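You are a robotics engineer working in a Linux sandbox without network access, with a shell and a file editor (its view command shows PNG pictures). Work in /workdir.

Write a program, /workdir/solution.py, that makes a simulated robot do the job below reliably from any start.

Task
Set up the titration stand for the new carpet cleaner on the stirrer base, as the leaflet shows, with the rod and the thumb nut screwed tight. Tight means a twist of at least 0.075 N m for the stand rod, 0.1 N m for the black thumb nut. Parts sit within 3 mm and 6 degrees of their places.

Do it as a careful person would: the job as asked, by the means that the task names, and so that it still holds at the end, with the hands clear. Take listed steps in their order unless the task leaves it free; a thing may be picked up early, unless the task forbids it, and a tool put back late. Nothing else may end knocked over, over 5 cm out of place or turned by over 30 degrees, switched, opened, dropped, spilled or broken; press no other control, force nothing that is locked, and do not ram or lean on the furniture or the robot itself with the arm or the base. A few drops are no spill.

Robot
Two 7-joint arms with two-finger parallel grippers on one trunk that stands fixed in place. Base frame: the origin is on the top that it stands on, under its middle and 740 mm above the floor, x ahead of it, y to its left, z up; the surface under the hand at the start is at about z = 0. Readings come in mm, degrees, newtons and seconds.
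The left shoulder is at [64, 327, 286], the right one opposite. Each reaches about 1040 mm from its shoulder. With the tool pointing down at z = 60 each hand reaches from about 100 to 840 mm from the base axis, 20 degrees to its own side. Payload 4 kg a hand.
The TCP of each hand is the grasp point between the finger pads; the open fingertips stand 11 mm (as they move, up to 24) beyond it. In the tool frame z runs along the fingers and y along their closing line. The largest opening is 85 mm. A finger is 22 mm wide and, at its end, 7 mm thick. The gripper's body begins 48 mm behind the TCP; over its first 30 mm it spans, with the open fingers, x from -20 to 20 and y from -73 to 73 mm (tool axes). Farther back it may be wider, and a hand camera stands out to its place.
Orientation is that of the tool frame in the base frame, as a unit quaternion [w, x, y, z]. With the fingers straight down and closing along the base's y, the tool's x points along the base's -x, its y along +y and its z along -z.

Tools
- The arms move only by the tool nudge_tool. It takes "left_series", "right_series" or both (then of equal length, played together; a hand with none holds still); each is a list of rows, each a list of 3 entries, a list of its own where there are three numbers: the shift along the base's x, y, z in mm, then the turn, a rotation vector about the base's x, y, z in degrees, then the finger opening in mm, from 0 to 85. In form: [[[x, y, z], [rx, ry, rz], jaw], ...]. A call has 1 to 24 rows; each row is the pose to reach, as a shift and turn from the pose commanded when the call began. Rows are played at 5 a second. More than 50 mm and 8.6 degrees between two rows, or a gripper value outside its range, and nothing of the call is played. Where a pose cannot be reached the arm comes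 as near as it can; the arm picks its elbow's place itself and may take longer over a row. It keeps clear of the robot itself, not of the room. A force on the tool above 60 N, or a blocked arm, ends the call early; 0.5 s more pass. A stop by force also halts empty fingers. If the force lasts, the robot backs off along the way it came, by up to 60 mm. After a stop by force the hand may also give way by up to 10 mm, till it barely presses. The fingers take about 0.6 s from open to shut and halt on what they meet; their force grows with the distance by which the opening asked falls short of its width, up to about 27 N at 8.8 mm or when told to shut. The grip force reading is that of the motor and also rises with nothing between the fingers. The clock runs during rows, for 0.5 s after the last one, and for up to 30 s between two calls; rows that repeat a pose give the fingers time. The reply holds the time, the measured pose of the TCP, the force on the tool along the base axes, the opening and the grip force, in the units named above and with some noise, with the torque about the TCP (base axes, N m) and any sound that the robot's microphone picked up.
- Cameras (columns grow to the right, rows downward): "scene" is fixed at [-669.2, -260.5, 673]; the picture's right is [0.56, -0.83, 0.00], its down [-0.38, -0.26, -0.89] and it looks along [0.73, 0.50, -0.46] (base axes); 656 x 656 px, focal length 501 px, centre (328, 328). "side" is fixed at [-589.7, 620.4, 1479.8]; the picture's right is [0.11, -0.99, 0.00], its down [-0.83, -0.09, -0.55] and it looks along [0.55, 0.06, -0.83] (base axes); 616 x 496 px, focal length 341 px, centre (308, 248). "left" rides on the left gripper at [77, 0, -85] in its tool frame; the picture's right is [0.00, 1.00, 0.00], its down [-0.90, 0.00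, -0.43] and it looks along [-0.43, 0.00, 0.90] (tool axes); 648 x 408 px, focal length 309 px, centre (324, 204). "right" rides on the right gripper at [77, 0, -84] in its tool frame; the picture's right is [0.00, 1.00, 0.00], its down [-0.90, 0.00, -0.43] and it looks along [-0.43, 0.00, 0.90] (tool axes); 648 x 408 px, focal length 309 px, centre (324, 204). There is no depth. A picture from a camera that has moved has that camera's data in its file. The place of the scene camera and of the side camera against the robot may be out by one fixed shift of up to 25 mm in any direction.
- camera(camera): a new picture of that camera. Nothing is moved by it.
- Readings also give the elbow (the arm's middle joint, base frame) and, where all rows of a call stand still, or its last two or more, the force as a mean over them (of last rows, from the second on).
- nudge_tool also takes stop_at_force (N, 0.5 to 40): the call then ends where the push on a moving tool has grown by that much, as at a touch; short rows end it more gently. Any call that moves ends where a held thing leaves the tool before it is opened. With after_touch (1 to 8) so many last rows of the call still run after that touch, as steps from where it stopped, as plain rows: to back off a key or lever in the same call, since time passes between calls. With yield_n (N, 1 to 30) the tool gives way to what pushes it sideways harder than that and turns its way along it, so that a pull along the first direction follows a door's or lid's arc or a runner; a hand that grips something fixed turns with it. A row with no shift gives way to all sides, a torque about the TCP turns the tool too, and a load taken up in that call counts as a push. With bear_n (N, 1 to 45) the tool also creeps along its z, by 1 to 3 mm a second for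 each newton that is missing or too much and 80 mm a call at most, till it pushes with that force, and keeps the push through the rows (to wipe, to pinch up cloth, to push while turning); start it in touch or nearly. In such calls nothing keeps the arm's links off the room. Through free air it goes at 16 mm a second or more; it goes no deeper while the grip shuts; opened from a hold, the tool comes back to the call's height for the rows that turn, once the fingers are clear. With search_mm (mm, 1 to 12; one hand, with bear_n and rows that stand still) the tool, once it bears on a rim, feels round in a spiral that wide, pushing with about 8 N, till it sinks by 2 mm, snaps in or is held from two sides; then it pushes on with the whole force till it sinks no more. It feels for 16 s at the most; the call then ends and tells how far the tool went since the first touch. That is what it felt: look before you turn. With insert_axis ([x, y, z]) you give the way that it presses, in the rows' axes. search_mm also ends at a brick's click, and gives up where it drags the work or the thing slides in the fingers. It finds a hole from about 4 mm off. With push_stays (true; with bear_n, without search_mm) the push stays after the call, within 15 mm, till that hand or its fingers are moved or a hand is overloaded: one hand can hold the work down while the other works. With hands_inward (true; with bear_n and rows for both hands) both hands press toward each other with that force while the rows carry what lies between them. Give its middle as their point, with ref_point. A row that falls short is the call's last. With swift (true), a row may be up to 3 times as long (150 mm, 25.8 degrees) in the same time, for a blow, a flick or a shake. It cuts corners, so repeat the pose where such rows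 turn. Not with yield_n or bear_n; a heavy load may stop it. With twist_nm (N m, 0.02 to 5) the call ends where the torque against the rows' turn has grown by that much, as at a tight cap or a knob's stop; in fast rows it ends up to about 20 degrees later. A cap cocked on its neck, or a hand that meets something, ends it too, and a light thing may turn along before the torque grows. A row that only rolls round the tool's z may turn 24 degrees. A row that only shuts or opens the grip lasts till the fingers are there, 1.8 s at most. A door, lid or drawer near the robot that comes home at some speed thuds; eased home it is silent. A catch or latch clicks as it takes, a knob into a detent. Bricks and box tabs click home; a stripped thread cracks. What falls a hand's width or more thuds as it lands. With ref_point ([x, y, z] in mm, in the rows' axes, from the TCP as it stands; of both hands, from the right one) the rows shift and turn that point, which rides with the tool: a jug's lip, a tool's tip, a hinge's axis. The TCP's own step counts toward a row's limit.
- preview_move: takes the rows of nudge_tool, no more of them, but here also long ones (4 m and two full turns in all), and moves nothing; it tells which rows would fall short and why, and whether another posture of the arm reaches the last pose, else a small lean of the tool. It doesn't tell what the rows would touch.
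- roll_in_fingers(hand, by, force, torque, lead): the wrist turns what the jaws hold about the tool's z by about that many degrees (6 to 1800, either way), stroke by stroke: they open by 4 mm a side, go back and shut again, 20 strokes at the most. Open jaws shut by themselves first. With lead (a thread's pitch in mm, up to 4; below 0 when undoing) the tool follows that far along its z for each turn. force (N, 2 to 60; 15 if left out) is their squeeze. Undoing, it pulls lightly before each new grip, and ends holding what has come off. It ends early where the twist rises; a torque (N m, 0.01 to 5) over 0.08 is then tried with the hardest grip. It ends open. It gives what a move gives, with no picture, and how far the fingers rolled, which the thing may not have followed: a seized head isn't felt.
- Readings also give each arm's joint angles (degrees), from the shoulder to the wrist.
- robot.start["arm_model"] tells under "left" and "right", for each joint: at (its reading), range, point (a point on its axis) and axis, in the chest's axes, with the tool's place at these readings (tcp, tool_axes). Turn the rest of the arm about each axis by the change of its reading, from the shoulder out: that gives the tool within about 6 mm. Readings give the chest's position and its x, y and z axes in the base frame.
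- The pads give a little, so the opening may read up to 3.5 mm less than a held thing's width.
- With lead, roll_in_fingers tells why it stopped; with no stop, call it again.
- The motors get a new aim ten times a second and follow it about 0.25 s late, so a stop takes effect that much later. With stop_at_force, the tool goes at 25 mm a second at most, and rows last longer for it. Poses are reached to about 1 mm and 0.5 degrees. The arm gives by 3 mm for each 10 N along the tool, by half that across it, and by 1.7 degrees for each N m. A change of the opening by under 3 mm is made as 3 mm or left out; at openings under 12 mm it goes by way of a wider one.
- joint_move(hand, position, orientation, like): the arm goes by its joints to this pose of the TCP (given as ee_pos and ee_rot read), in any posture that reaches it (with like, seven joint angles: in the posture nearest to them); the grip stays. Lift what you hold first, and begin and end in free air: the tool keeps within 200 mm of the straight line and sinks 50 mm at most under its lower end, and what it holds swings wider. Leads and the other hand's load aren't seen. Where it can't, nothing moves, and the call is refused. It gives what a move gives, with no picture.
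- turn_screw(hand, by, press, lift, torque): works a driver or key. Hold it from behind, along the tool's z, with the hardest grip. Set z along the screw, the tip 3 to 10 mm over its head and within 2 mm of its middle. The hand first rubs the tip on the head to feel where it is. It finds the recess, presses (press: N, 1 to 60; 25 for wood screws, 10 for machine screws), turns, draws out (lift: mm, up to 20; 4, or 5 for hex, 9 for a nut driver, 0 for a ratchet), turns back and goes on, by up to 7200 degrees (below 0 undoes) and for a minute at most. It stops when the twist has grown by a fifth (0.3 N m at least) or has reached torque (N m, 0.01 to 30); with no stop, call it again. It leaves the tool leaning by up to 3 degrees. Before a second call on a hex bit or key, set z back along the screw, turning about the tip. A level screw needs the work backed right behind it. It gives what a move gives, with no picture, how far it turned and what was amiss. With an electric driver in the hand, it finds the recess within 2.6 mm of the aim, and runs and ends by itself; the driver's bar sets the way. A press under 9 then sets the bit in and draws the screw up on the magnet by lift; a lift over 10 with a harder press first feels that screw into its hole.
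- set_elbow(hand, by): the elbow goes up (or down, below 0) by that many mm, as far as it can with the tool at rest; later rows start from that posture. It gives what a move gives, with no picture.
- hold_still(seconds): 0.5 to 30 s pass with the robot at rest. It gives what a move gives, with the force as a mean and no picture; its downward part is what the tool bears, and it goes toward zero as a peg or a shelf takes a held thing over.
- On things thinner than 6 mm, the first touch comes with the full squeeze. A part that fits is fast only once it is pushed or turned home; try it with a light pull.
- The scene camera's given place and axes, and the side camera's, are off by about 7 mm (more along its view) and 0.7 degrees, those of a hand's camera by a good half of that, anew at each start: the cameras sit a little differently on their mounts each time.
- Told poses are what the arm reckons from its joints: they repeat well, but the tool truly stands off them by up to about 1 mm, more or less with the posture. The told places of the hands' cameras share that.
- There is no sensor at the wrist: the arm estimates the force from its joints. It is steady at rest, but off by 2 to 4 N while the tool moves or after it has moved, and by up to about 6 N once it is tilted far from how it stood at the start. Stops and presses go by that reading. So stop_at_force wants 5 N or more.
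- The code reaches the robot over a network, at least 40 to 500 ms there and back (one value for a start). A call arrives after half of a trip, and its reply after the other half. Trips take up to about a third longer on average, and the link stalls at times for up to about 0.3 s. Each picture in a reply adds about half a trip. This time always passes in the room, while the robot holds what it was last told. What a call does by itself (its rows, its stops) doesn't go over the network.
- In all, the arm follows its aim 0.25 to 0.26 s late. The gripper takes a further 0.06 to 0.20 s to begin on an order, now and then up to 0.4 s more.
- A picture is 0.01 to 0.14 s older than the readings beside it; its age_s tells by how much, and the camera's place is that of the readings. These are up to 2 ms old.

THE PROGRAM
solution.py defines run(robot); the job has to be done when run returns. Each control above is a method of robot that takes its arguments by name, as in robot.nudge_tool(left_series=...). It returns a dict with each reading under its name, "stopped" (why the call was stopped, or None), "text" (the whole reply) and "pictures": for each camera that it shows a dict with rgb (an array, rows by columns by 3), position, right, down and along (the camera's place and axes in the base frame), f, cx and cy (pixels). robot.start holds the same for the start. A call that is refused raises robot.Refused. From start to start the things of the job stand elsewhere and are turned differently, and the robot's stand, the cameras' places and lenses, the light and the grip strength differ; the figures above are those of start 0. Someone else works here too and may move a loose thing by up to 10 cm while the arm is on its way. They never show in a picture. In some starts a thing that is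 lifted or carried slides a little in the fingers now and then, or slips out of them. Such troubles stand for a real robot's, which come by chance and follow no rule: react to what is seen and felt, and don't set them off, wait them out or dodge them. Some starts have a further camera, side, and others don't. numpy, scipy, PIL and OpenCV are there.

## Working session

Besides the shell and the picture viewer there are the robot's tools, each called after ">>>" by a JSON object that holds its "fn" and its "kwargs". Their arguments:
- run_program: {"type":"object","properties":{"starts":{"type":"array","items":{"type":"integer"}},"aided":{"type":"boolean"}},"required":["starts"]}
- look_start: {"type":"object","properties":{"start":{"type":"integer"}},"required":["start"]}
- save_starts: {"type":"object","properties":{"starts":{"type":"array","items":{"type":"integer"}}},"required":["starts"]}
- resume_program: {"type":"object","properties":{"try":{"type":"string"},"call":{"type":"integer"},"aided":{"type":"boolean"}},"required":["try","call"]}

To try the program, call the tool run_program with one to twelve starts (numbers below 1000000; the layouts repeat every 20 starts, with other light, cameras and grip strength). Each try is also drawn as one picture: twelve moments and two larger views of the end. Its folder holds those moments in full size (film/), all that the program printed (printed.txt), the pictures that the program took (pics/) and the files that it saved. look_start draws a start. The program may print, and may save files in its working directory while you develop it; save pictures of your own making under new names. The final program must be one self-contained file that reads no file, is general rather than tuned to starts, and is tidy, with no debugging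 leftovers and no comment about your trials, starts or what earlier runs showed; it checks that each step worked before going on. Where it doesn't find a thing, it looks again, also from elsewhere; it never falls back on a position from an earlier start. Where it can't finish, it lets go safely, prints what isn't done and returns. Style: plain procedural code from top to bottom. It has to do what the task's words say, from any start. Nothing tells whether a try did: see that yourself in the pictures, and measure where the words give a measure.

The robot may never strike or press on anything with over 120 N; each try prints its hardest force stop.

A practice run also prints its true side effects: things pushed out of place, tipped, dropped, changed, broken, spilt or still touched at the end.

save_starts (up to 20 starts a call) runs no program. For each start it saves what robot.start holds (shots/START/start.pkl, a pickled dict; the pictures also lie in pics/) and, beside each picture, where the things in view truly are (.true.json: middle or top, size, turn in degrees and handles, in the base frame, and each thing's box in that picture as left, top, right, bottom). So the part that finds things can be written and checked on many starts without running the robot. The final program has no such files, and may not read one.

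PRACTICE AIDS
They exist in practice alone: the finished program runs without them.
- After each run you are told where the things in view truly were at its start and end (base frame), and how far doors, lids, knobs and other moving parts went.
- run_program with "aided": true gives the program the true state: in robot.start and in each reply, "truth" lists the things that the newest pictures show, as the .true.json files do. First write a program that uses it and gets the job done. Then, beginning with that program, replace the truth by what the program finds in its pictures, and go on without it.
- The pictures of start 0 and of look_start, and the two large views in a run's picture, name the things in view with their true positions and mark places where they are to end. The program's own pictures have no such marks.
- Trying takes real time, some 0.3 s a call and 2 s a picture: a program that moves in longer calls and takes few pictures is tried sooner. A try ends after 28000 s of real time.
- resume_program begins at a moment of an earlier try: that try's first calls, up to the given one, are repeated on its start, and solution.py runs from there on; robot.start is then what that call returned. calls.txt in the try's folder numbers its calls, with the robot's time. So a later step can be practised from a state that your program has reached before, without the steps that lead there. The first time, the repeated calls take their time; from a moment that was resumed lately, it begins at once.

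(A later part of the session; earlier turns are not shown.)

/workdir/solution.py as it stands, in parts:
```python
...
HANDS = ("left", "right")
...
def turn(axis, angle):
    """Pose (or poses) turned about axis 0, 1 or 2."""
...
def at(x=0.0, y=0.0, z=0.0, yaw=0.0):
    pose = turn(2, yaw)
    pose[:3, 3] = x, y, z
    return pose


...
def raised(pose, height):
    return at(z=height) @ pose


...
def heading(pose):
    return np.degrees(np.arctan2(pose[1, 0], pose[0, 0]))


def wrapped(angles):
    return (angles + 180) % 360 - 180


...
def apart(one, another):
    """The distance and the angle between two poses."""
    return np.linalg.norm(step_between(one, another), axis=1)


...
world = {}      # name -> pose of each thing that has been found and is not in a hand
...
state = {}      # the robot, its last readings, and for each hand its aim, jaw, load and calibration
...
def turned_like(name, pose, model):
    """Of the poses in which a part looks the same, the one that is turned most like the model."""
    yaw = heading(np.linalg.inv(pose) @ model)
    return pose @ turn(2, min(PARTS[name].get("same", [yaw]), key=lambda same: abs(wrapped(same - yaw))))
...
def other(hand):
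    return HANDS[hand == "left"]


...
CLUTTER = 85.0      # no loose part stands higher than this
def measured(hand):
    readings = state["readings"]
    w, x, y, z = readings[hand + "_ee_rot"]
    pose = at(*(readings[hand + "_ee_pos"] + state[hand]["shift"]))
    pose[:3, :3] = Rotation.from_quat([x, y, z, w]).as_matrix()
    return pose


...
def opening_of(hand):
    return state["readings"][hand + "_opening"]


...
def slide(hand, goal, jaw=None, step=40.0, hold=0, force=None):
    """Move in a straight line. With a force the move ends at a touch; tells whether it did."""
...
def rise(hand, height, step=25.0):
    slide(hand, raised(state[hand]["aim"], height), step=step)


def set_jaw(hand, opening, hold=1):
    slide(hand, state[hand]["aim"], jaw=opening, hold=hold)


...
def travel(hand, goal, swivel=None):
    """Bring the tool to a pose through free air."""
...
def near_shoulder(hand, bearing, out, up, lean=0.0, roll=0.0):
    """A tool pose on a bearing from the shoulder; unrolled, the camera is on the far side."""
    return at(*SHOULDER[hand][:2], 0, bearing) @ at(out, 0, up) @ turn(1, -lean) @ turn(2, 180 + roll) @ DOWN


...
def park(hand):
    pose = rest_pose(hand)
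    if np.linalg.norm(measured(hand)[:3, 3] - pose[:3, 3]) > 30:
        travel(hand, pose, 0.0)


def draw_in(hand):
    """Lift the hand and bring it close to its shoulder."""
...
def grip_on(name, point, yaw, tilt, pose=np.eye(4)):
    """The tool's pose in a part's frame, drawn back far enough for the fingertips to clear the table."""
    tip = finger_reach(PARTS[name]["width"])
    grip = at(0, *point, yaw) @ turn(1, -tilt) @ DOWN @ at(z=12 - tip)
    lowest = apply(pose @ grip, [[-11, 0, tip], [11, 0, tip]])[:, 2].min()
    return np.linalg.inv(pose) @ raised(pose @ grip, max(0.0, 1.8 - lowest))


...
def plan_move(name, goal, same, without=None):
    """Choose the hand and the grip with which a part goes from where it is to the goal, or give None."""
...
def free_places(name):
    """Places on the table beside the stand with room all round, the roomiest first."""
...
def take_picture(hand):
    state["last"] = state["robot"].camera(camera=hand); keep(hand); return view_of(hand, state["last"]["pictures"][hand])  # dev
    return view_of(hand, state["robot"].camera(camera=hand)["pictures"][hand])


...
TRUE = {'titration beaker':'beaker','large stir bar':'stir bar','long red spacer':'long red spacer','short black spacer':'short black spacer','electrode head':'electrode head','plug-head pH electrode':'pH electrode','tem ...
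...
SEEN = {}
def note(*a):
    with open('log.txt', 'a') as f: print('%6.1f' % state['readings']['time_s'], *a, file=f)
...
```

```bash
cd /workdir/runs; for r in 022_start5 022_start11; do echo == $r; grep -B3 -A14 -E "arrival" $r/log.txt | cut -c1-220; grep -E "UNSEEN|END|calibrate" $r/log.txt; done
```

```text
== 022_start5
 523.3     recognise electrode head 0.89 err [ 0.8 -0.1  0. ] yaw 0 tilt 0
 524.4     recognise electrode head 0.95 err [ 0.7 -0.2  0. ] yaw 0 tilt 0
 528.8     hold electrode head 0.91 op 58.1 [ 0.  -1.3  0. ] err [ 0.8  0.4 -0. ] yaw -0 tilt 0
 530.4   arrival left 12.990479681861755 0.22241565671992922 stopped in row 6 (left hand): the held thing left the tool; the commanded pose is now the measured one time_s: 530.4
left_ee_pos: [656.7, 446.0, 114.6]
left_ee_rot: [-0.086, -0.567, 0.817, -0.059]
left_ft_force: [0.6, -0.2, 0.2]
left_ft_torque: [-0.07, -0.05, -0.06]
left_opening: 46.4
left_grasp_force: 0.1
left_joint angles: [-16.4, 55.8, -1.1, 53.8, -8.9, 77.8, 128.8]
left_elbow: [391.9, 433.1, 521.9]
right_ee_pos: [303.6, -214.8, 399.6]
right_ee_rot: [-0.001, 0.976, 0.217, 0.001]
right_ft_force: 
 530.4 TROUBLE electrode head the left hand did not get where it was sent
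 537.6     recognise electrode head nan err [-285.9 -275.   126. ] yaw 65 tilt 0
 537.6     find electrode head 0.81 0.96 err [ 0.3 -0.2  0. ] yaw -0 tilt 0
  60.4 calibrate left 9 0.93 err [ 1.4 -0.1  0.1] yaw 0 tilt 0 [ 0.7 -0.9  5.7  0.  -0.1  0.1]
  60.4 calibrate right 3 0.82 err [0.1 2.5 0.1] yaw 0 tilt 0 [ 0.6  1.4  5.2 -0.3  0.   0.5]
 128.1 calibrate left 15 0.92 err [ 0.6  0.7 -0.4] yaw -0 tilt 0 [ 0.8 -1.5  6.1 -0.1 -0.1  0.2]
 128.1 calibrate right 8 0.85 err [ 0.6 -0.8 -0.7] yaw -0 tilt 0 [ 2.   3.4  6.4 -0.3 -0.   0.6]
 509.1 UNSEEN stir bar
1129.3 END cpu 43
== 022_start11
 520.6     recognise stir bar 0.81 err [-0.6 -0.   0. ] yaw -1 tilt 0
 522.3     recognise stir bar 0.52 err [0.1 0.3 0. ] yaw -1 tilt 0
 527.0     hold stir bar nan op 8.4 [0. 0. 0.] err [1.1 0.3 0. ] yaw 0 tilt 0
 528.8   arrival right 41.63722303260668 0.12057535448726919 stopped in row 4 (right hand): the held thing left the tool; the commanded pose is now the measured one time_s: 528.8
left_ee_pos: [-44.1, 578.8, 399.9]
left_ee_rot: [0.0, 0.552, 0.834, 0.001]
left_ft_force: [1.6, 1.1, -0.4]
left_ft_torque: [-0.08, 0.2, 0.07]
left_opening: 68.9
left_grasp_force: 0.0
left_joint angles: [-108.7, -6.2, 3.7, 95.3, 0.3, 90.9, -0.6]
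left_elbow: [68.8, 285.1, 703.9]
right_ee_pos: [223.6, 342.9, 95.2]
right_ee_rot: [0.0, 0.831, 0.556, 0.0]
right_ft_force: [0.0, 0.7, 1.1]
ri
 528.8 TROUBLE stir bar the right hand did not get where it was sent
 539.3     recognise stir bar 0.47 err [ 127.6 -121.1   49. ] yaw 168 tilt 0
  65.8 calibrate left 9 0.88 err [0.6 0.8 0.1] yaw 0 tilt 0 [ 0.5  2.1  5.2 -0.3  0.   0.3]
  65.8 calibrate right 3 0.81 err [-0.4 -0.4 -0. ] yaw -0 tilt 0 [-2.3  4.3 -0.4  0.4 -0.1  0.2]
 137.2 calibrate left 15 0.89 err [ 0.7 -0.3 -0.4] yaw 0 tilt 0 [ 0.6  1.2  5.2 -0.3  0.   0.3]
 137.2 calibrate right 8 0.84 err [-0.5  0.4 -0.2] yaw -0 tilt 0 [-2.6  4.2 -0.2  0.4 -0.1  0.1]
 570.2 UNSEEN stir bar
1182.8 END cpu 42
```

```bash
cd /workdir; grep -h "commanded pose now" runs/022_start1/log.txt | head -1 | cut -c100-500; cp solution.py dev/v1_solution.py; cat > dev/exp_bar.py <<'E'

def truth_now(hand):
    take_picture.__globals__['keep'] = keep_light
    take_picture(hand)
def keep_light(hand):
    for t in state['last'].get('truth') or []:
        if t['name'] in TRUE and 'centre' in t:
            n = TRUE[t['name']]
            SEEN[n] = at(t['centre'][0], t['centre'][1], t['foot_top_z'][0], t['yaw']) @ at(y={'stand': 6.5, 'burette': -4.5, 'leaflet': -96.5}.get(n, 0)), t['tilt']
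def run(robot):
    state.update(robot=robot, readings=robot.start, clutter=285.0, lost={}, last=robot.start)
    for hand in HANDS:
        state[hand] = dict(jaw=85.0, load=None, mount=np.zeros(6), shift=np.zeros(3))
        state[hand]["aim"] = measured(hand)
    keep_light('left')
    for hand in HANDS: draw_in(hand)
    world['stand'] = SEEN['stand'][0]
    park('right')
    for b, o in ((-45, 290), (-15, 290), (15, 290), (7, 580), (-16, 580), (-40, 580)):
        travel('left', near_shoulder('left', b, o, 380 if o < 500 else 350, 25)); truth_now('left')
    world.update({n: p for n, (p, _) in SEEN.items()}); world['rack'] = world['stand'] @ at(250, 40)
    state['clutter'] = CLUTTER
    name = 'stir bar'
    for place in free_places(name):
        plan = plan_move(name, place, (0,))
        if plan and plan['tilt'] == 0: break
    hand = plan['hand']; park(other(hand)); set_jaw(hand, 26)
    travel(hand, raised(world[name] @ plan['grip'], 120), plan['swivels'][0]); truth_now(hand)
    g = SEEN[name][0] @ plan['grip']; world.pop(name)
    slide(hand, raised(g, 20)); slide(hand, g, step=10); set_jaw(hand, 0, 2); rise(hand, 120)
    home = place @ plan['grip']
    travel(hand, raised(home, 120), plan['swivels'][1]); slide(hand, raised(home, 1), step=20); set_jaw(hand, 26); rise(hand, 40)
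    V = [('s12', 0, 0, [12], 36), ('s24', 0, 0, [24], 36), ('s4-7-10', 0, 0, [4, 7, 10], 36), ('s6-9', 0, 0, [6, 9], 36), ('s7-16', 0, 0, [7, 16], 36),
         ('hi12', 0, 3, [12], 36), ('e+4', 90, 0, [33], 52), ('e27-31', 90, 0, [28, 31], 52)]
    for rep in range(5):
        for tag, yaw, up, jaws, h in V:
            truth_now(hand); p = SEEN[name][0].copy(); p[2, 3] = 0
            p = turned_like(name, p, place)
            w = 29 if yaw else 8
            grip = raised(grip_on(name, (0, 4), 0, 0.0), up - (1.0 if yaw else 0))
            if apart(p @ grip, home)[1] > 90: grip = turn(2, 180) @ grip
            grip = turn(2, yaw) @ grip
            slide(hand, raised(p @ grip, 30), jaw=w + 16); slide(hand, p @ grip, step=15); set_jaw(hand, max(0, w - 12), 2)
            slide(hand, raised(place @ grip, h), step=15, hold=1); truth_now(hand); a = SEEN[name]; op = opening_of(hand)
            for j in jaws: set_jaw(hand, j)
            truth_now(hand); b = SEEN[name]; d = np.linalg.inv(a[0]) @ b[0]
            note(tag, op, 'h', a[0][2, 3], 'tilt', a[1], b[1], 'd', d[:2, 3], 'yaw %.0f' % wrapped(heading(d)))
E
cat dev/src/*.py dev/exp_bar.py > solution.py; python3 -m py_compile solution.py
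```

```text
n the tool changed by as much as was asked; the commanded pose now lies on the row's line, as far along as the tool got
```

>>> {"fn": "run_program", "kwargs": {"starts": [1,5,2], "aided": true}}

```text
start 1: the program crashed; ended at 112 s after 81 calls; force stops 0; side effects: none; picture: runs/023_start1/film.png
truly, at the start (base frame, mm): titration beaker middle [462.0, 296.0, 41.0], turned -43.0 degrees; large stir bar middle [428.0, -28.0, 4.0], turned -89.0 degrees; long red spacer middle [351.0, 208.0, 41.0], turned 2.0 degrees; short black spacer middle [178.0, 370.0, 25.0], turned 97.0 degrees; electrode head middle [366.0, 100.0, 10.0], turned -100.0 degrees; plug-head pH electrode middle [355.0, -445.0, 77.0], turned -90.0 degrees; temperature probe middle [355.0, -495.0, 78.0], turned -90.0 degrees; short burette middle [359.0, -345.0, 140.0], turned -90.0 degrees; burette arm middle [479.0, -135.0, 6.0], turned 0.0 degrees; burette funnel middle [355.0, -395.0, 98.0], turned -90.0 degrees; green cleaner vial middle [349.0, 383.0, 33.0], turned 58.0 degrees; yellow cleaner vial middle [285.0, 176.0, 33.0], turned -52.0 degrees; stand rod middle [355.0, -295.0, 98.0], turned -90.0 degrees; black thumb nut middle [433.0, -396.0, 10.0], turned 83.0 degrees; leaflet middle [618.0, -4.0, 133.0], turned -89.0 degrees; titration stirrer base middle [308.0, -145.0, 75.0], turned -90.0 degrees
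truly, at the end (base frame, mm): titration beaker middle [462.0, 296.0, 41.0], turned -43.0 degrees; large stir bar middle [158.0, 106.0, 4.0], turned -90.0 degrees; long red spacer middle [351.0, 208.0, 41.0], turned 2.0 degrees; short black spacer middle [178.0, 370.0, 25.0], turned 97.0 degrees; electrode head middle [366.0, 100.0, 10.0], turned -100.0 degrees; plug-head pH electrode middle [355.0, -445.0, 77.0], turned -90.0 degrees; temperature probe middle [355.0, -495.0, 78.0], turned -90.0 degrees; short burette middle [359.0, -345.0, 140.0], turned -90.0 degrees; burette arm middle [479.0, -135.0, 6.0], turned 0.0 degrees; burette funnel middle [355.0, -395.0, 98.0], turned -90.0 degrees; green cleaner vial middle [349.0, 383.0, 33.0], turned 58.0 degrees; yellow cleaner vial middle [285.0, 176.0, 33.0], turned -52.0 degrees; stand rod middle [355.0, -295.0, 98.0], turned -90.0 degrees; black thumb nut middle [433.0, -396.0, 10.0], turned 83.0 degrees; titration stirrer base middle [308.0, -145.0, 75.0], turned -90.0 degrees
Traceback (most recent call last):
  File "solution.py", line 1439, in run
    slide(hand, raised(place @ grip, h), step=15, hold=1); truth_now(hand); a = SEEN[name]; op = opening_of(hand)
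    ~~~~~^^^^^^^^^^^^^^^^^^^^^^^^^^^^^^^^^^^^^^^^^^^^^^^^
  File "solution.py", line 392, in slide
    check_arrival(hand, goal)
    ~~~~~~~~~~~~~^^^^^^^^^^^^
  File "solution.py", line 369, in check_arrival
    raise Trouble(f"the {hand} hand did not get where it was sent")
<run_path>.Trouble: the right hand did not get where it was sent

start 5: the program crashed; ended at 103 s after 77 calls; force stops 0; side effects: none; picture: runs/023_start5/film.png
truly, at the start (base frame, mm): titration beaker middle [458.0, 469.0, 41.0], turned -128.0 degrees; large stir bar middle [627.0, 311.0, 4.0], turned 52.0 degrees; long red spacer middle [521.0, 170.0, 41.0], turned 73.0 degrees; short black spacer middle [437.0, 574.0, 25.0], turned 67.0 degrees; electrode head middle [664.0, 470.0, 10.0], turned 159.0 degrees; plug-head pH electrode middle [184.0, -35.0, 77.0], turned -135.0 degrees; temperature probe middle [149.0, -71.0, 78.0], turned -135.0 degrees; short burette middle [258.0, 32.0, 140.0], turned -135.0 degrees; burette arm middle [370.0, 18.0, 6.0], turned -146.0 degrees; burette funnel middle [219.0, 0.0, 98.0], turned -135.0 degrees; green cleaner vial middle [252.0, 428.0, 33.0], turned 156.0 degrees; yellow cleaner vial middle [563.0, 356.0, 33.0], turned -151.0 degrees; stand rod middle [290.0, 71.0, 98.0], turned -135.0 degrees; black thumb nut middle [205.0, 247.0, 10.0], turned 176.0 degrees; titration stirrer base middle [363.0, 210.0, 75.0], turned -135.0 degrees; leaflet middle [700.0, 113.0, 133.0], turned -135.0 degrees
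truly, at the end (base frame, mm): titration beaker middle [458.0, 469.0, 41.0], turned -128.0 degrees; large stir bar middle [545.0, 594.0, 4.0], turned -131.0 degrees; long red spacer middle [521.0, 170.0, 41.0], turned 73.0 degrees; short black spacer middle [437.0, 574.0, 25.0], turned 67.0 degrees; electrode head middle [664.0, 470.0, 10.0], turned 159.0 degrees; plug-head pH electrode middle [184.0, -35.0, 77.0], turned -135.0 degrees; temperature probe middle [149.0, -71.0, 78.0], turned -135.0 degrees; short burette middle [258.0, 32.0, 140.0], turned -135.0 degrees; burette arm middle [370.0, 18.0, 6.0], turned -146.0 degrees; burette funnel middle [219.0, 0.0, 98.0], turned -135.0 degrees; green cleaner vial middle [252.0, 428.0, 33.0], turned 156.0 degrees; yellow cleaner vial middle [563.0, 356.0, 33.0], turned -151.0 degrees; stand rod middle [290.0, 71.0, 98.0], turned -135.0 degrees; black thumb nut middle [205.0, 247.0, 10.0], turned 176.0 degrees; tissue box middle [198.0, -389.0, 85.0], turned -123.0 degrees; titration stirrer base middle [363.0, 210.0, 75.0], turned -135.0 degrees
truly, parts that move: light switch rocker turns from -7 (shut) to 7 (open) degrees: 7 at the start, 7 to 7 on the way, 7 at the end
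Traceback (most recent call last):
  File "solution.py", line 1439, in run
    slide(hand, raised(place @ grip, h), step=15, hold=1); truth_now(hand); a = SEEN[name]; op = opening_of(hand)
    ~~~~~^^^^^^^^^^^^^^^^^^^^^^^^^^^^^^^^^^^^^^^^^^^^^^^^
  File "solution.py", line 392, in slide
    check_arrival(hand, goal)
    ~~~~~~~~~~~~~^^^^^^^^^^^^
  File "solution.py", line 369, in check_arrival
    raise Trouble(f"the {hand} hand did not get where it was sent")
<run_path>.Trouble: the left hand did not get where it was sent

start 2: the program crashed; ended at 117 s after 82 calls; force stops 0; side effects: none; picture: runs/023_start2/film.png
truly, at the start (base frame, mm): titration beaker middle [365.0, 334.0, 41.0], turned 12.0 degrees; large stir bar middle [305.0, 44.0, 4.0], turned -113.0 degrees; long red spacer middle [151.0, 350.0, 41.0], turned -112.0 degrees; short black spacer middle [487.0, 271.0, 25.0], turned 32.0 degrees; electrode head middle [143.0, 167.0, 10.0], turned 117.0 degrees; plug-head pH electrode middle [355.0, -395.0, 77.0], turned -90.0 degrees; temperature probe middle [355.0, -445.0, 78.0], turned -90.0 degrees; short burette middle [359.0, -295.0, 140.0], turned -90.0 degrees; burette arm middle [442.0, 61.0, 6.0], turned -159.0 degrees; burette funnel middle [355.0, -345.0, 98.0], turned -90.0 degrees; green cleaner vial middle [373.0, 264.0, 33.0], turned 178.0 degrees; yellow cleaner vial middle [355.0, 405.0, 33.0], turned 38.0 degrees; stand rod middle [355.0, -245.0, 98.0], turned -90.0 degrees; black thumb nut middle [220.0, -259.0, 10.0], turned 174.0 degrees; leaflet middle [616.0, 75.0, 133.0], turned -90.0 degrees; titration stirrer base middle [308.0, -95.0, 75.0], turned -90.0 degrees
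truly, at the end (base frame, mm): titration beaker middle [365.0, 334.0, 41.0], turned 12.0 degrees; large stir bar middle [318.0, 105.0, 4.0], turned -90.0 degrees; long red spacer middle [151.0, 350.0, 41.0], turned -112.0 degrees; short black spacer middle [487.0, 271.0, 25.0], turned 32.0 degrees; electrode head middle [143.0, 167.0, 10.0], turned 117.0 degrees; plug-head pH electrode middle [355.0, -395.0, 77.0], turned -90.0 degrees; temperature probe middle [355.0, -445.0, 78.0], turned -90.0 degrees; short burette middle [359.0, -295.0, 140.0], turned -90.0 degrees; burette arm middle [442.0, 61.0, 6.0], turned -159.0 degrees; burette funnel middle [355.0, -345.0, 98.0], turned -90.0 degrees; green cleaner vial middle [373.0, 264.0, 33.0], turned 178.0 degrees; yellow cleaner vial middle [355.0, 405.0, 33.0], turned 38.0 degrees; stand rod middle [355.0, -245.0, 98.0], turned -90.0 degrees; black thumb nut middle [220.0, -259.0, 10.0], turned 174.0 degrees; titration stirrer base middle [308.0, -95.0, 75.0], turned -90.0 degrees; leaflet middle [616.0, 75.0, 133.0], turned -90.0 degrees
truly, parts that move: light switch rocker turns from -7 (shut) to 7 (open) degrees: 7 at the start, 7 to 7 on the way, 7 at the end
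Traceback (most recent call last):
  File "solution.py", line 1439, in run
    slide(hand, raised(place @ grip, h), step=15, hold=1); truth_now(hand); a = SEEN[name]; op = opening_of(hand)
    ~~~~~^^^^^^^^^^^^^^^^^^^^^^^^^^^^^^^^^^^^^^^^^^^^^^^^
  File "solution.py", line 392, in slide
    check_arrival(hand, goal)
    ~~~~~~~~~~~~~^^^^^^^^^^^^
  File "solution.py", line 369, in check_arrival
    raise Trouble(f"the {hand} hand did not get where it was sent")
<run_path>.Trouble: the right hand did not get where it was sent
```

```bash
cd /workdir; for s in 1 5 2; do cut -c1-330 runs/023_start$s/log.txt | head -12; done
```

```text
  72.6 s12 8.4 h 36.0 tilt 2 135 d [ 0. -9.] yaw 0
  80.1 s24 8.4 h 35.0 tilt 135 135 d [ 0. -7.] yaw 0
  89.2 s4-7-10 8.4 h 36.0 tilt 135 135 d [0. 0.] yaw 0
  97.9 s6-9 8.4 h 35.0 tilt 135 135 d [0. 7.] yaw 0
 106.8 s7-16 8.4 h 35.0 tilt 135 135 d [ 1. -7.] yaw 0
 111.8   arrival right 8.369203049509318 7.844919484939425e-15 stopped in row 3 (right hand): the held thing left the tool; the commanded pose is now the measured one time_s: 111.8
left_ee_pos: [138.1, 588.1, 400.0]
left_ee_rot: [-0.001, 0.803, 0.595, 0.0]
left_ft_force: [-0.4, 0.1, -0.6]
left_ft_torque: [0.16, -0.02, 0.17]
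left_opening: 85.1
left_grasp_force: 0.1
  66.0 s12 8.4 h 37.0 tilt 0 0 d [-0.  0.] yaw -4
  72.6 s24 8.4 h 37.0 tilt 0 0 d [1.4 0. ] yaw 7
  81.1 s4-7-10 8.4 h 36.0 tilt 0 0 d [-0.  0.] yaw 0
  89.2 s6-9 8.4 h 36.0 tilt 1 90 d [-0.7 -6.4] yaw -1
  97.4 s7-16 8.4 h 37.0 tilt 90 90 d [-0.  0.] yaw 4
 102.5   arrival left 5.48449826809271 0.6651131835427357 stopped in row 3 (left hand): the held thing left the tool; the commanded pose is now the measured one time_s: 102.5
left_ee_pos: [544.4, 594.1, 59.6]
left_ee_rot: [0.001, 0.922, 0.388, 0.001]
left_ft_force: [1.7, -0.2, 0.0]
left_ft_torque: [-0.02, 0.06, -0.12]
left_opening: 0.0
left_grasp_force: 28.8
  74.7 s12 8.5 h 36.0 tilt 0 90 d [ 0. -7.] yaw 0
  82.8 s24 8.5 h 36.0 tilt 90 90 d [ 1. -1.] yaw 0
  92.5 s4-7-10 8.5 h 36.0 tilt 90 90 d [0. 0.] yaw 0
 101.9 s6-9 8.5 h 36.0 tilt 90 90 d [0. 0.] yaw 0
 111.5 s7-16 8.5 h 36.0 tilt 90 45 d [0. 3.] yaw 0
 117.3   arrival right 8.921879486241698 0.1985081808125747 stopped in row 3 (right hand): the held thing left the tool; the commanded pose is now the measured one time_s: 117.3
left_ee_pos: [126.1, 591.5, 400.1]
left_ee_rot: [-0.002, 0.788, 0.616, 0.0]
left_ft_force: [-2.7, 0.4, -1.5]
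left_ft_torque: [-0.01, -0.41, -0.03]
left_opening: 85.2
left_grasp_force: 0.1
```

```bash
cd /workdir; python3 - <<'E'
p='dev/exp_bar.py'; s=open(p).read()
a=s.index("    V = ["); b=s.index("    for rep in range(5)")
s=s[:a]+'''    V = [('s4-7-10', 0, 0, [4, 7, 10], 36), ('s7-10', 0, 0, [7, 10], 36), ('s4.5-7.7-11', 0, 0, [4.5, 7.7, 11], 36), ('s5-8.2-12', 0, 0, [5, 8.2, 12], 36), ('s10', 0, 0, [10], 36),
         ('e+4', 90, 0, [33], 52), ('e28-31', 90, 0, [25, 28.1, 31.2], 52)]
'''+s[b:]
s=s.replace("for rep in range(5)","for rep in range(6)")
s=s.replace("            slide(hand, raised(place @ grip, h), step=15, hold=1); truth_now","            try: slide(hand, raised(place @ grip, h), step=15, hold=1)\n            except Trouble: note(tag, 'lost'); set_jaw(hand, w + 16); continue\n            truth_now")
s=s.replace("            for j in jaws: set_jaw(hand, j)\n","            ops = []\n            for j in jaws: set_jaw(hand, j); ops += [opening_of(hand), state['readings'][hand + '_grasp_force']]\n").replace("'yaw %.0f' % wrapped(heading(d)))","'yaw %.0f' % wrapped(heading(d)), ops)").replace("up - (1.0 if yaw else 0)","up")
open(p,'w').write(s)
E
cat dev/src/*.py dev/exp_bar.py > solution.py; python3 -m py_compile solution.py
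```

```text
(no output)
```

>>> {"fn": "run_program", "kwargs": {"starts": [1,5,2], "aided": true}}

```text
start 1: the program ran to its end; ended at 458 s after 422 calls; force stops 0; side effects: none; picture: runs/024_start1/film.png
truly, at the start (base frame, mm): titration beaker middle [462.0, 296.0, 41.0], turned -43.0 degrees; large stir bar middle [428.0, -28.0, 4.0], turned -89.0 degrees; long red spacer middle [351.0, 208.0, 41.0], turned 2.0 degrees; short black spacer middle [178.0, 370.0, 25.0], turned 97.0 degrees; electrode head middle [366.0, 100.0, 10.0], turned -100.0 degrees; plug-head pH electrode middle [355.0, -445.0, 77.0], turned -90.0 degrees; temperature probe middle [355.0, -495.0, 78.0], turned -90.0 degrees; short burette middle [359.0, -345.0, 140.0], turned -90.0 degrees; burette arm middle [479.0, -135.0, 6.0], turned 0.0 degrees; burette funnel middle [355.0, -395.0, 98.0], turned -90.0 degrees; green cleaner vial middle [349.0, 383.0, 33.0], turned 58.0 degrees; yellow cleaner vial middle [285.0, 176.0, 33.0], turned -52.0 degrees; stand rod middle [355.0, -295.0, 98.0], turned -90.0 degrees; black thumb nut middle [433.0, -396.0, 10.0], turned 83.0 degrees; leaflet middle [618.0, -4.0, 133.0], turned -89.0 degrees; titration stirrer base middle [308.0, -145.0, 75.0], turned -90.0 degrees
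truly, at the end (base frame, mm): titration beaker middle [462.0, 296.0, 41.0], turned -43.0 degrees; large stir bar middle [164.0, 106.0, 4.0], turned -84.0 degrees; long red spacer middle [351.0, 208.0, 41.0], turned 2.0 degrees; short black spacer middle [178.0, 370.0, 25.0], turned 97.0 degrees; electrode head middle [366.0, 100.0, 10.0], turned -100.0 degrees; plug-head pH electrode middle [355.0, -445.0, 77.0], turned -90.0 degrees; temperature probe middle [355.0, -495.0, 78.0], turned -90.0 degrees; short burette middle [359.0, -345.0, 140.0], turned -90.0 degrees; burette arm middle [479.0, -135.0, 6.0], turned 0.0 degrees; burette funnel middle [355.0, -395.0, 98.0], turned -90.0 degrees; green cleaner vial middle [349.0, 383.0, 33.0], turned 58.0 degrees; yellow cleaner vial middle [285.0, 176.0, 33.0], turned -52.0 degrees; stand rod middle [355.0, -295.0, 98.0], turned -90.0 degrees; black thumb nut middle [433.0, -396.0, 10.0], turned 83.0 degrees; titration stirrer base middle [308.0, -145.0, 75.0], turned -90.0 degrees

start 5: the program ran to its end; ended at 428 s after 418 calls; force stops 0; side effects: none; picture: runs/024_start5/film.png
truly, at the start (base frame, mm): titration beaker middle [458.0, 469.0, 41.0], turned -128.0 degrees; large stir bar middle [627.0, 311.0, 4.0], turned 52.0 degrees; long red spacer middle [521.0, 170.0, 41.0], turned 73.0 degrees; short black spacer middle [437.0, 574.0, 25.0], turned 67.0 degrees; electrode head middle [664.0, 470.0, 10.0], turned 159.0 degrees; plug-head pH electrode middle [184.0, -35.0, 77.0], turned -135.0 degrees; temperature probe middle [149.0, -71.0, 78.0], turned -135.0 degrees; short burette middle [258.0, 32.0, 140.0], turned -135.0 degrees; burette arm middle [370.0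, 18.0, 6.0], turned -146.0 degrees; burette funnel middle [219.0, 0.0, 98.0], turned -135.0 degrees; green cleaner vial middle [252.0, 428.0, 33.0], turned 156.0 degrees; yellow cleaner vial middle [563.0, 356.0, 33.0], turned -151.0 degrees; stand rod middle [290.0, 71.0, 98.0], turned -135.0 degrees; black thumb nut middle [205.0, 247.0, 10.0], turned 176.0 degrees; titration stirrer base middle [363.0, 210.0, 75.0], turned -135.0 degrees; leaflet middle [700.0, 113.0, 133.0], turned -135.0 degrees
truly, at the end (base frame, mm): titration beaker middle [458.0, 469.0, 41.0], turned -128.0 degrees; large stir bar middle [538.0, 600.0, 4.0], turned -129.0 degrees; long red spacer middle [521.0, 170.0, 41.0], turned 73.0 degrees; short black spacer middle [437.0, 574.0, 25.0], turned 67.0 degrees; electrode head middle [664.0, 470.0, 10.0], turned 159.0 degrees; plug-head pH electrode middle [184.0, -35.0, 77.0], turned -135.0 degrees; temperature probe middle [149.0, -71.0, 78.0], turned -135.0 degrees; short burette middle [258.0, 32.0, 140.0], turned -135.0 degrees; burette arm middle [370.0, 18.0, 6.0], turned -146.0 degrees; burette funnel middle [219.0, 0.0, 98.0], turned -135.0 degrees; green cleaner vial middle [252.0, 428.0, 33.0], turned 156.0 degrees; yellow cleaner vial middle [563.0, 356.0, 33.0], turned -151.0 degrees; stand rod middle [290.0, 71.0, 98.0], turned -135.0 degrees; black thumb nut middle [205.0, 247.0, 10.0], turned 176.0 degrees; tissue box middle [198.0, -389.0, 85.0], turned -123.0 degrees; titration stirrer base middle [363.0, 210.0, 75.0], turned -135.0 degrees
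truly, parts that move: light switch rocker turns from -7 (shut) to 7 (open) degrees: 7 at the start, 7 to 7 on the way, 7 at the end

start 2: the program ran to its end; ended at 488 s after 423 calls; force stops 0; side effects: none; picture: runs/024_start2/film.png
truly, at the start (base frame, mm): titration beaker middle [365.0, 334.0, 41.0], turned 12.0 degrees; large stir bar middle [305.0, 44.0, 4.0], turned -113.0 degrees; long red spacer middle [151.0, 350.0, 41.0], turned -112.0 degrees; short black spacer middle [487.0, 271.0, 25.0], turned 32.0 degrees; electrode head middle [143.0, 167.0, 10.0], turned 117.0 degrees; plug-head pH electrode middle [355.0, -395.0, 77.0], turned -90.0 degrees; temperature probe middle [355.0, -445.0, 78.0], turned -90.0 degrees; short burette middle [359.0, -295.0, 140.0], turned -90.0 degrees; burette arm middle [442.0, 61.0, 6.0], turned -159.0 degrees; burette funnel middle [355.0, -345.0, 98.0], turned -90.0 degrees; green cleaner vial middle [373.0, 264.0, 33.0], turned 178.0 degrees; yellow cleaner vial middle [355.0, 405.0, 33.0], turned 38.0 degrees; stand rod middle [355.0, -245.0, 98.0], turned -90.0 degrees; black thumb nut middle [220.0, -259.0, 10.0], turned 174.0 degrees; leaflet middle [616.0, 75.0, 133.0], turned -90.0 degrees; titration stirrer base middle [308.0, -95.0, 75.0], turned -90.0 degrees
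truly, at the end (base frame, mm): titration beaker middle [365.0, 334.0, 41.0], turned 12.0 degrees; large stir bar middle [315.0, 116.0, 4.0], turned -90.0 degrees; long red spacer middle [151.0, 350.0, 41.0], turned -112.0 degrees; short black spacer middle [487.0, 271.0, 25.0], turned 32.0 degrees; electrode head middle [143.0, 167.0, 10.0], turned 117.0 degrees; plug-head pH electrode middle [355.0, -395.0, 77.0], turned -90.0 degrees; temperature probe middle [355.0, -445.0, 78.0], turned -90.0 degrees; short burette middle [359.0, -295.0, 140.0], turned -90.0 degrees; burette arm middle [442.0, 61.0, 6.0], turned -159.0 degrees; burette funnel middle [355.0, -345.0, 98.0], turned -90.0 degrees; green cleaner vial middle [373.0, 264.0, 33.0], turned 178.0 degrees; yellow cleaner vial middle [355.0, 405.0, 33.0], turned 38.0 degrees; stand rod middle [355.0, -245.0, 98.0], turned -90.0 degrees; black thumb nut middle [220.0, -259.0, 10.0], turned 174.0 degrees; titration stirrer base middle [308.0, -95.0, 75.0], turned -90.0 degrees; leaflet middle [616.0, 75.0, 133.0], turned -90.0 degrees
truly, parts that move: light switch rocker turns from -7 (shut) to 7 (open) degrees: 7 at the start, 7 to 7 on the way, 7 at the end
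```

```bash
cd /workdir; cat runs/024_start*/log.txt | grep -E " (s|e)[0-9+]" | cut -c8-130 | sort -s -k1,1 | sed 's/tilt //'
```

```text
e+4 28.8 h 52.0 0 0 d [0. 0.] yaw 4 [32.8, 0.2]
e+4 28.8 h 51.0 45 45 d [2. 0.] yaw -3 [32.8, 0.0]
e+4 28.8 h 52.0 93 180 d [ 1. 21.] yaw 15 [32.8, 0.1]
e+4 28.8 h 51.0 45 45 d [-2. -1.] yaw -8 [33.3, 0.1]
e+4 28.8 h 51.0 135 135 d [0. 0.] yaw 4 [32.8, 0.0]
e+4 28.8 h 53.0 0 0 d [0. 0.] yaw -4 [32.8, 0.1]
e+4 28.9 h 51.0 131 135 d [-1. -1.] yaw 6 [32.8, 0.1]
e+4 28.9 h 52.0 89 90 d [0. 0.] yaw 1 [32.8, 0.1]
e+4 28.9 h 52.0 0 0 d [0. 0.] yaw 5 [32.8, 0.1]
e+4 28.9 h 52.0 0 0 d [0. 0.] yaw 0 [32.8, 0.1]
e+4 28.9 h 50.0 43 45 d [4. 1.] yaw -4 [32.8, 0.0]
e+4 28.9 h 50.0 45 45 d [0. 0.] yaw 0 [32.8, 0.1]
e+4 28.9 h 52.0 90 90 d [0.7 0.7] yaw -6 [32.7, 0.2]
e+4 28.9 h 52.0 91 90 d [-0.7 -0.7] yaw -4 [32.7, 0.0]
e+4 28.9 h 50.0 137 135 d [-0.  0.] yaw 4 [32.7, 0.1]
e+4 28.9 h 52.0 90 90 d [-0.7  0.7] yaw -3 [32.7, 0.0]
e+4 28.9 h 52.0 0 0 d [-0.  0.] yaw -3 [32.7, 0.0]
e+4 28.9 h 52.0 177 180 d [-0.  0.] yaw 3 [32.7, 0.1]
e28-31 28.8 h 52.0 0 0 d [1. 0.] yaw 8 [28.8, 25.6, 28.0, 0.1, 31.1, 0.0]
e28-31 29.1 h 51.0 52 45 d [-0.  2.] yaw 6 [29.1, 26.2, 28.0, 0.2, 31.1, 0.2]
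e28-31 28.8 h 52.0 180 180 d [-5.  3.] yaw -27 [28.8, 25.8, 28.0, 0.1, 31.1, 0.2]
e28-31 28.8 h 51.0 45 45 d [5. 1.] yaw 2 [28.8, 25.4, 28.0, 0.1, 30.8, 0.0]
e28-31 28.8 h 50.0 135 180 d [1. 5.] yaw -15 [28.8, 25.8, 28.0, 0.1, 31.1, 0.0]
e28-31 28.8 h 52.0 3 0 d [ 0. -1.] yaw 6 [28.8, 25.6, 28.0, 0.0, 31.1, 0.1]
e28-31 28.9 h 51.0 135 135 d [0. 0.] yaw 0 [28.9, 22.6, 27.9, 0.2, 31.2, 0.1]
e28-31 28.9 h 52.0 89 0 d [ -2. -10.] yaw -13 [28.9, 23.1, 27.9, 0.1, 31.2, 0.0]
e28-31 28.9 h 52.0 0 0 d [0. 0.] yaw 0 [28.9, 22.6, 27.9, 0.0, 31.2, 0.1]
e28-31 28.9 h 52.0 0 0 d [0. 0.] yaw 0 [28.9, 22.6, 27.9, 0.2, 31.2, 0.1]
e28-31 28.9 h 51.0 45 45 d [-10.   1.] yaw 0 [28.9, 22.6, 27.9, 0.0, 31.2, 0.1]
e28-31 28.9 h 51.0 45 45 d [-11.   0.] yaw 0 [28.9, 22.8, 27.9, 0.1, 31.2, 0.0]
e28-31 28.9 h 52.0 90 90 d [-0.7  0.7] yaw 2 [28.9, 21.1, 28.1, 0.0, 31.2, 0.0]
e28-31 28.9 h 53.0 90 90 d [ 0.7 -0.7] yaw 0 [28.9, 21.6, 28.1, 0.1, 31.2, 0.0]
e28-31 28.9 h 50.0 135 135 d [0.7 0.7] yaw 0 [28.9, 21.0, 28.1, 0.1, 31.2, 0.0]
e28-31 28.9 h 53.0 90 90 d [ 0. -0.] yaw 0 [28.9, 20.9, 28.1, 0.1, 31.2, 0.1]
e28-31 28.9 h 52.0 0 0 d [11.3  0. ] yaw 3 [28.9, 20.8, 28.1, 0.0, 31.2, 0.0]
e28-31 28.9 h 52.0 179 90 d [-0.  -8.5] yaw 6 [28.9, 20.6, 28.1, 0.1, 31.2, 0.0]
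s10 8.4 h 37.0 0 0 d [ 0. -1.] yaw 8 [10.4, 0.1]
s10 8.4 h 34.0 45 45 d [0. 0.] yaw 0 [10.4, 0.0]
s10 8.4 h 34.0 45 90 d [ 0. -3.] yaw -1 [10.4, 0.1]
s10 8.4 h 35.0 45 45 d [2. 0.] yaw 0 [10.4, 0.0]
s10 8.4 h 35.0 45 135 d [0. 8.] yaw 1 [10.4, 0.1]
s10 8.4 h 37.0 0 0 d [1. 0.] yaw 0 [10.4, 0.1]
s10 8.5 h 36.0 89 135 d [0. 1.] yaw -2 [10.0, 0.0]
s10 8.5 h 35.0 133 90 d [-3. -3.] yaw 11 [10.0, 0.0]
s10 8.5 h 36.0 0 0 d [0. 0.] yaw 0 [10.0, 0.1]
s10 8.5 h 36.0 0 0 d [0. 0.] yaw 0 [10.0, 0.1]
s10 8.5 h 35.0 45 45 d [1. 0.] yaw 0 [10.0, 0.1]
s10 8.5 h 35.0 45 45 d [0. 0.] yaw 0 [10.0, 0.1]
s10 8.4 h 36.0 0 90 d [ -0.  -63.6] yaw 1 [9.9, 0.1]
s10 8.4 h 37.0 90 83 d [ -2.1 113.8] yaw 3 [9.9, 0.0]
s10 8.4 h 34.0 44 135 d [-0.7  6.4] yaw 4 [9.9, 0.1]
s10 8.4 h 35.0 135 90 d [-1.4 -4.2] yaw 0 [9.9, 0.0]
s10 8.4 h 36.0 0 0 d [-0.  0.] yaw -4 [9.9, 0.1]
s10 8.4 h 36.0 90 180 d [ -0.  -48.1] yaw 0 [9.9, 0.0]
s4-7-10 8.4 h 35.0 1 0 d [0. 0.] yaw 0 [8.4, 25.6, 6.7, 0.1, 9.5, 0.1]
s4-7-10 8.4 h 36.0 0 0 d [0. 0.] yaw 0 [8.4, 25.5, 6.7, 0.1, 9.5, 0.1]
s4-7-10 8.4 h 34.0 45 45 d [0. 1.] yaw 2 [8.4, 25.8, 6.7, 0.0, 9.5, 0.1]
s4-7-10 8.4 h 37.0 180 45 d [  0. -12.] yaw 0 [8.4, 25.4, 6.7, 0.2, 9.5, 0.2]
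s4-7-10 8.4 h 35.0 45 0 d [ 1. -5.] yaw 2 [8.4, 26.5, 6.7, 0.1, 9.5, 0.1]
s4-7-10 8.4 h 36.0 179 180 d [-1.  0.] yaw 12 [8.4, 25.6, 6.7, 0.2, 9.5, 0.1]
s4-7-10 8.5 h 36.0 0 0 d [0. 0.] yaw 0 [8.5, 22.5, 6.8, 0.2, 10.0, 0.2]
s4-7-10 8.5 h 34.0 135 135 d [0. 0.] yaw 0 [8.5, 22.0, 6.8, 0.0, 10.0, 0.1]
s4-7-10 8.5 h 36.0 0 0 d [0. 1.] yaw 0 [8.5, 22.6, 6.8, 0.0, 10.0, 0.2]
s4-7-10 8.5 h 36.0 0 0 d [0. 0.] yaw 0 [8.5, 22.2, 6.8, 0.1, 10.0, 0.0]
s4-7-10 8.5 h 36.0 2 0 d [0. 0.] yaw -1 [8.5, 22.3, 6.8, 0.1, 10.0, 0.1]
s4-7-10 8.5 h 34.0 45 45 d [-1.  2.] yaw 6 [8.5, 22.7, 6.8, 0.1, 10.0, 0.1]
s4-7-10 8.4 h 37.0 0 0 d [-0.  0.] yaw 0 [8.4, 24.2, 6.8, 0.1, 9.5, 0.1]
s4-7-10 8.4 h 36.0 90 90 d [-0.  0.] yaw 0 [8.4, 24.6, 6.8, 0.0, 9.5, 0.2]
s4-7-10 8.4 h 35.0 91 90 d [-0.  0.] yaw 0 [8.4, 24.3, 6.8, 0.0, 9.5, 0.1]
s4-7-10 8.4 h 34.0 135 135 d [-0.  0.] yaw 1 [8.4, 24.7, 6.8, 0.0, 9.5, 0.2]
s4-7-10 8.4 h 36.0 90 90 d [-0.  0.] yaw 0 [8.4, 24.6, 6.8, 0.1, 9.5, 0.1]
s4-7-10 8.4 h 36.0 0 0 d [-0.  0.] yaw 0 [8.4, 25.0, 6.8, 0.1, 9.5, 0.1]
s4.5-7.7-11 8.4 h 37.0 4 0 d [ 0. -1.] yaw -3 [8.4, 25.6, 6.7, 0.0, 10.9, 0.1]
s4.5-7.7-11 8.4 h 37.0 0 45 d [ 0. -5.] yaw -7 [8.4, 25.9, 6.7, 0.1, 10.9, 0.1]
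s4.5-7.7-11 8.4 h 34.0 45 45 d [0. 0.] yaw -2 [8.4, 25.6, 6.7, 0.0, 10.9, 0.0]
s4.5-7.7-11 8.4 h 35.0 45 45 d [1. 0.] yaw 1 [8.4, 26.1, 6.7, 0.1, 10.9, 0.0]
s4.5-7.7-11 8.4 h 36.0 0 90 d [ 0. -6.] yaw 0 [8.4, 25.7, 6.7, 0.1, 10.9, 0.1]
s4.5-7.7-11 8.4 h 35.0 134 90 d [ -1. -17.] yaw 0 [8.4, 25.7, 6.7, 0.0, 10.9, 0.1]
s4.5-7.7-11 8.5 h 36.0 90 90 d [0. 0.] yaw 0 [8.5, 22.2, 6.8, 0.0, 10.8, 0.1]
s4.5-7.7-11 8.5 h 35.0 138 135 d [ 0. 24.] yaw -2 [8.5, 22.7, 6.8, 0.0, 10.8, 0.0]
s4.5-7.7-11 8.5 h 36.0 0 0 d [0. 0.] yaw 0 [8.5, 22.6, 6.8, 0.2, 10.8, 0.0]
s4.5-7.7-11 8.5 h 35.0 0 0 d [0. 0.] yaw 0 [8.5, 22.2, 6.8, 0.2, 10.8, 0.1]
s4.5-7.7-11 8.5 h 34.0 45 45 d [0. 0.] yaw 0 [8.5, 22.3, 6.8, 0.1, 10.8, 0.2]
s4.5-7.7-11 8.5 h 35.0 45 45 d [0. 0.] yaw 0 [8.5, 22.4, 6.8, 0.0, 10.8, 0.1]
s4.5-7.7-11 8.4 h 36.0 2 0 d [-0.  0.] yaw 0 [8.4, 21.2, 6.8, 0.0, 10.6, 0.1]
s4.5-7.7-11 8.4 h 36.0 2 90 d [1.4 4.2] yaw -8 [8.4, 20.7, 6.8, 0.0, 11.0, 0.1]
s4.5-7.7-11 8.4 h 35.0 45 45 d [-0.  0.] yaw 0 [8.4, 20.9, 6.8, 0.1, 10.6, 0.0]
s4.5-7.7-11 8.4 h 35.0 135 135 d [ 0. -0.] yaw 0 [8.4, 20.8, 6.8, 0.1, 10.6, 0.0]
s4.5-7.7-11 8.4 h 36.0 1 0 d [0.7 0.7] yaw 5 [8.4, 20.9, 6.8, 0.0, 10.6, 0.1]
s4.5-7.7-11 8.4 h 36.0 90 90 d [-0.  0.] yaw 0 [8.4, 21.0, 7.2, 0.0, 11.0, 0.0]
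s5-8.2-12 8.4 h 36.0 0 0 d [0. 0.] yaw -3 [8.4, 25.9, 8.7, 0.1, 12.0, 0.1]
s5-8.2-12 8.4 h 35.0 45 45 d [ 0. -1.] yaw 0 [8.4, 25.8, 8.7, 0.0, 11.5, 0.1]
s5-8.2-12 8.4 h 34.0 46 45 d [0. 0.] yaw 2 [8.4, 25.8, 8.7, 0.0, 11.5, 0.1]
s5-8.2-12 8.4 h 34.0 45 45 d [0. 0.] yaw 0 [8.4, 25.9, 8.7, 0.1, 12.0, 0.0]
s5-8.2-12 8.4 h 36.0 90 45 d [0. 3.] yaw 0 [8.4, 26.2, 8.7, 0.2, 12.0, 0.1]
s5-8.2-12 8.4 h 36.0 90 0 d [0. 7.] yaw 0 [8.4, 25.6, 8.7, 0.1, 12.0, 0.0]
s5-8.2-12 8.5 h 36.0 91 90 d [0. 0.] yaw 0 [8.5, 22.1, 8.8, 0.1, 12.0, 0.1]
s5-8.2-12 8.5 h 35.0 135 135 d [ 0. -1.] yaw 1 [8.5, 22.5, 8.8, 0.0, 12.0, 0.1]
s5-8.2-12 8.5 h 36.0 0 0 d [0. 0.] yaw 0 [8.5, 22.2, 8.8, 0.1, 12.0, 0.1]
s5-8.2-12 8.5 h 36.0 0 0 d [0. 0.] yaw 0 [8.5, 22.1, 8.8, 0.1, 12.0, 0.1]
s5-8.2-12 8.5 h 35.0 45 45 d [0. 0.] yaw 0 [8.5, 22.8, 8.8, 0.0, 12.0, 0.0]
s5-8.2-12 8.5 h 35.0 45 45 d [ 0. -1.] yaw 0 [8.5, 22.2, 8.8, 0.0, 12.0, 0.0]
s5-8.2-12 8.4 h 36.0 3 0 d [ -0.  -28.3] yaw 0 [8.4, 21.1, 9.1, 0.1, 12.2, 0.1]
s5-8.2-12 8.4 h 36.0 90 90 d [-0.  0.] yaw 0 [8.4, 21.2, 8.7, 0.0, 12.2, 0.0]
s5-8.2-12 8.4 h 34.0 45 45 d [0.7 0.7] yaw -1 [8.4, 21.0, 8.7, 0.1, 12.2, 0.0]
s5-8.2-12 8.4 h 34.0 135 135 d [-0.  0.] yaw 0 [8.4, 21.5, 8.7, 0.1, 12.2, 0.0]
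s5-8.2-12 8.4 h 36.0 1 0 d [-0.  0.] yaw 4 [8.4, 21.3, 8.7, 0.1, 12.2, 0.1]
s5-8.2-12 8.4 h 37.0 90 90 d [-0.  0.] yaw 0 [8.4, 21.4, 8.7, 0.0, 12.2, 0.1]
s7-10 8.4 h 36.0 3 0 d [2. 0.] yaw 0 [6.7, 0.1, 9.5, 0.0]
s7-10 8.4 h 36.0 0 0 d [0. 0.] yaw -6 [6.7, 0.1, 9.5, 0.0]
s7-10 8.4 h 35.0 45 45 d [-4. 26.] yaw 7 [6.7, 0.1, 9.5, 0.1]
s7-10 8.4 h 34.0 45 45 d [0. 0.] yaw 2 [6.7, 0.1, 9.5, 0.0]
s7-10 8.4 h 36.0 0 0 d [ 1. -1.] yaw 3 [6.7, 0.2, 9.5, 0.0]
s7-10 8.4 h 37.0 179 135 d [-8. 16.] yaw 35 [6.7, 0.2, 9.5, 0.0]
s7-10 8.5 h 36.0 0 90 d [0. 6.] yaw 0 [6.4, 0.1, 10.4, 0.0]
s7-10 8.5 h 35.0 135 135 d [1. 0.] yaw 0 [6.4, 0.1, 10.4, 0.1]
s7-10 8.5 h 37.0 0 0 d [0. 0.] yaw 0 [6.4, 0.0, 10.4, 0.0]
s7-10 8.5 h 36.0 0 0 d [0. 0.] yaw 0 [6.4, 0.1, 10.4, 0.1]
s7-10 8.5 h 36.0 0 45 d [ 0. -4.] yaw 0 [6.4, 0.0, 10.4, 0.1]
s7-10 8.5 h 34.0 45 45 d [0. 0.] yaw 0 [6.4, 0.0, 10.4, 0.2]
s7-10 8.4 h 36.0 0 0 d [-0.  0.] yaw 0 [6.5, 0.0, 10.3, 0.1]
s7-10 8.4 h 36.0 90 0 d [1.4 7.1] yaw -4 [6.5, 0.0, 10.3, 0.0]
s7-10 8.4 h 36.0 90 45 d [  0.7 -33.2] yaw 0 [6.5, 0.0, 10.3, 0.1]
s7-10 8.4 h 34.0 134 135 d [-1.4  0. ] yaw 4 [6.5, 0.1, 10.3, 0.0]
s7-10 8.4 h 36.0 90 0 d [-7.1 11.3] yaw -17 [6.5, 0.1, 10.3, 0.1]
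s7-10 8.4 h 36.0 1 90 d [0.  7.1] yaw -4 [6.5, 0.1, 10.3, 0.1]
```

```bash
cd /workdir; ls dev/*.png /tmp/*.png 2>/dev/null | head -30; for r in runs/00[2-9]_start2; do echo $r $(ls $r | tr '\n' ' ') $(ls $r/pics | wc -l); done; cat dev/rect.py
```

```text
/tmp/lay.png
dev/m.png
runs/002_start2 calls.txt film film.png leaf0.png leaf1.png leaf2.png leaf3.png leaf4.png leaf5.png leaf6.png leaf7.png leaf8.png leaf9.png pics printed.txt solution.py 28
runs/003_start2 calls.txt film film.png pics printed.txt solution.py 10
runs/004_start2 calls.txt film film.png pics printed.txt solution.py v0.png v1.png v10.png v2.png v3.png v4.png v5.png v6.png v7.png v8.png v9.png 30
runs/005_start2 calls.txt film film.png log.pkl pics printed.txt solution.py 48
runs/006_start2 calls.txt film film.png log.pkl pics printed.txt solution.py 90
runs/007_start2 calls.txt film film.png log.pkl pics printed.txt solution.py 22
runs/008_start2 calls.txt film film.png log.pkl pics printed.txt solution.py 4
runs/009_start2 calls.txt film film.png log.pkl pics printed.txt solution.py 24
import sys; sys.path.insert(0,'/workdir/dev')
from fitparts import *
cl,cr=np.load('/workdir/dev/cal2.npy')
def side(v,cal,c,z0,z1,w,s=4):
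    # rectify onto the vertical plane through c facing the camera
    e=campose(v,cal)[0]; d=e[:2]-c; d/=np.linalg.norm(d); t=np.array([-d[1],d[0]])
    a,z=np.meshgrid(np.arange(-w,w,1/s),np.arange(z1,z0,-1/s))
    P=np.stack([c[0]+a*t[0],c[1]+a*t[1],z],-1); px=proj(v,cal,P.reshape(-1,3)).reshape(*a.shape,2).astype(np.float32)
    im=cv2.remap(v['rgb'],px[...,0],px[...,1],cv2.INTER_CUBIC)[:,:,::-1].copy()
    for zz in range(int(z0//10+1)*10,int(z1),10):
        y=int((z1-zz)*s); cv2.line(im,(0,y),(8,y),(0,255,255),1); cv2.putText(im,str(zz),(9,y+4),0,.35,(0,255,255))
    for aa in range(-w//5*5,w,5): cv2.line(im,(int((aa+w)*s),0),(int((aa+w)*s),12 if aa==0 else 6),(0,255,255),1)
    return im
if __name__=='__main__':
    ims=[side(OLD[5],cr,np.array([355,-245.]),0,230,22),side(OLD[5],cr,np.array([355,-295.]),0,230,22),side(V[34],cr,np.array([355,-295.]),0,230,22),side(V[29],cr,np.array([355,-295.]),0,230,22)]
    ims+=[side(V[34],cr,np.array([355,y]),0,160,24) for y in(-345.,-395.,-445.)]
    ims+=[side(V[20],cl,np.array([365,334.]),-15,125,42)]
    ims+=[side(V[k],cl,np.array(c),-15,85,20,5) for k,c in[(19,[373,264.]),(20,[373,264.]),(21,[373,264.]),(22,[373,264.]),(23,[373,264.]),(20,[355,405.]),(22,[355,405.]),(23,[355,405.]),(24,[355,405.])]]
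    tile(ims)
```

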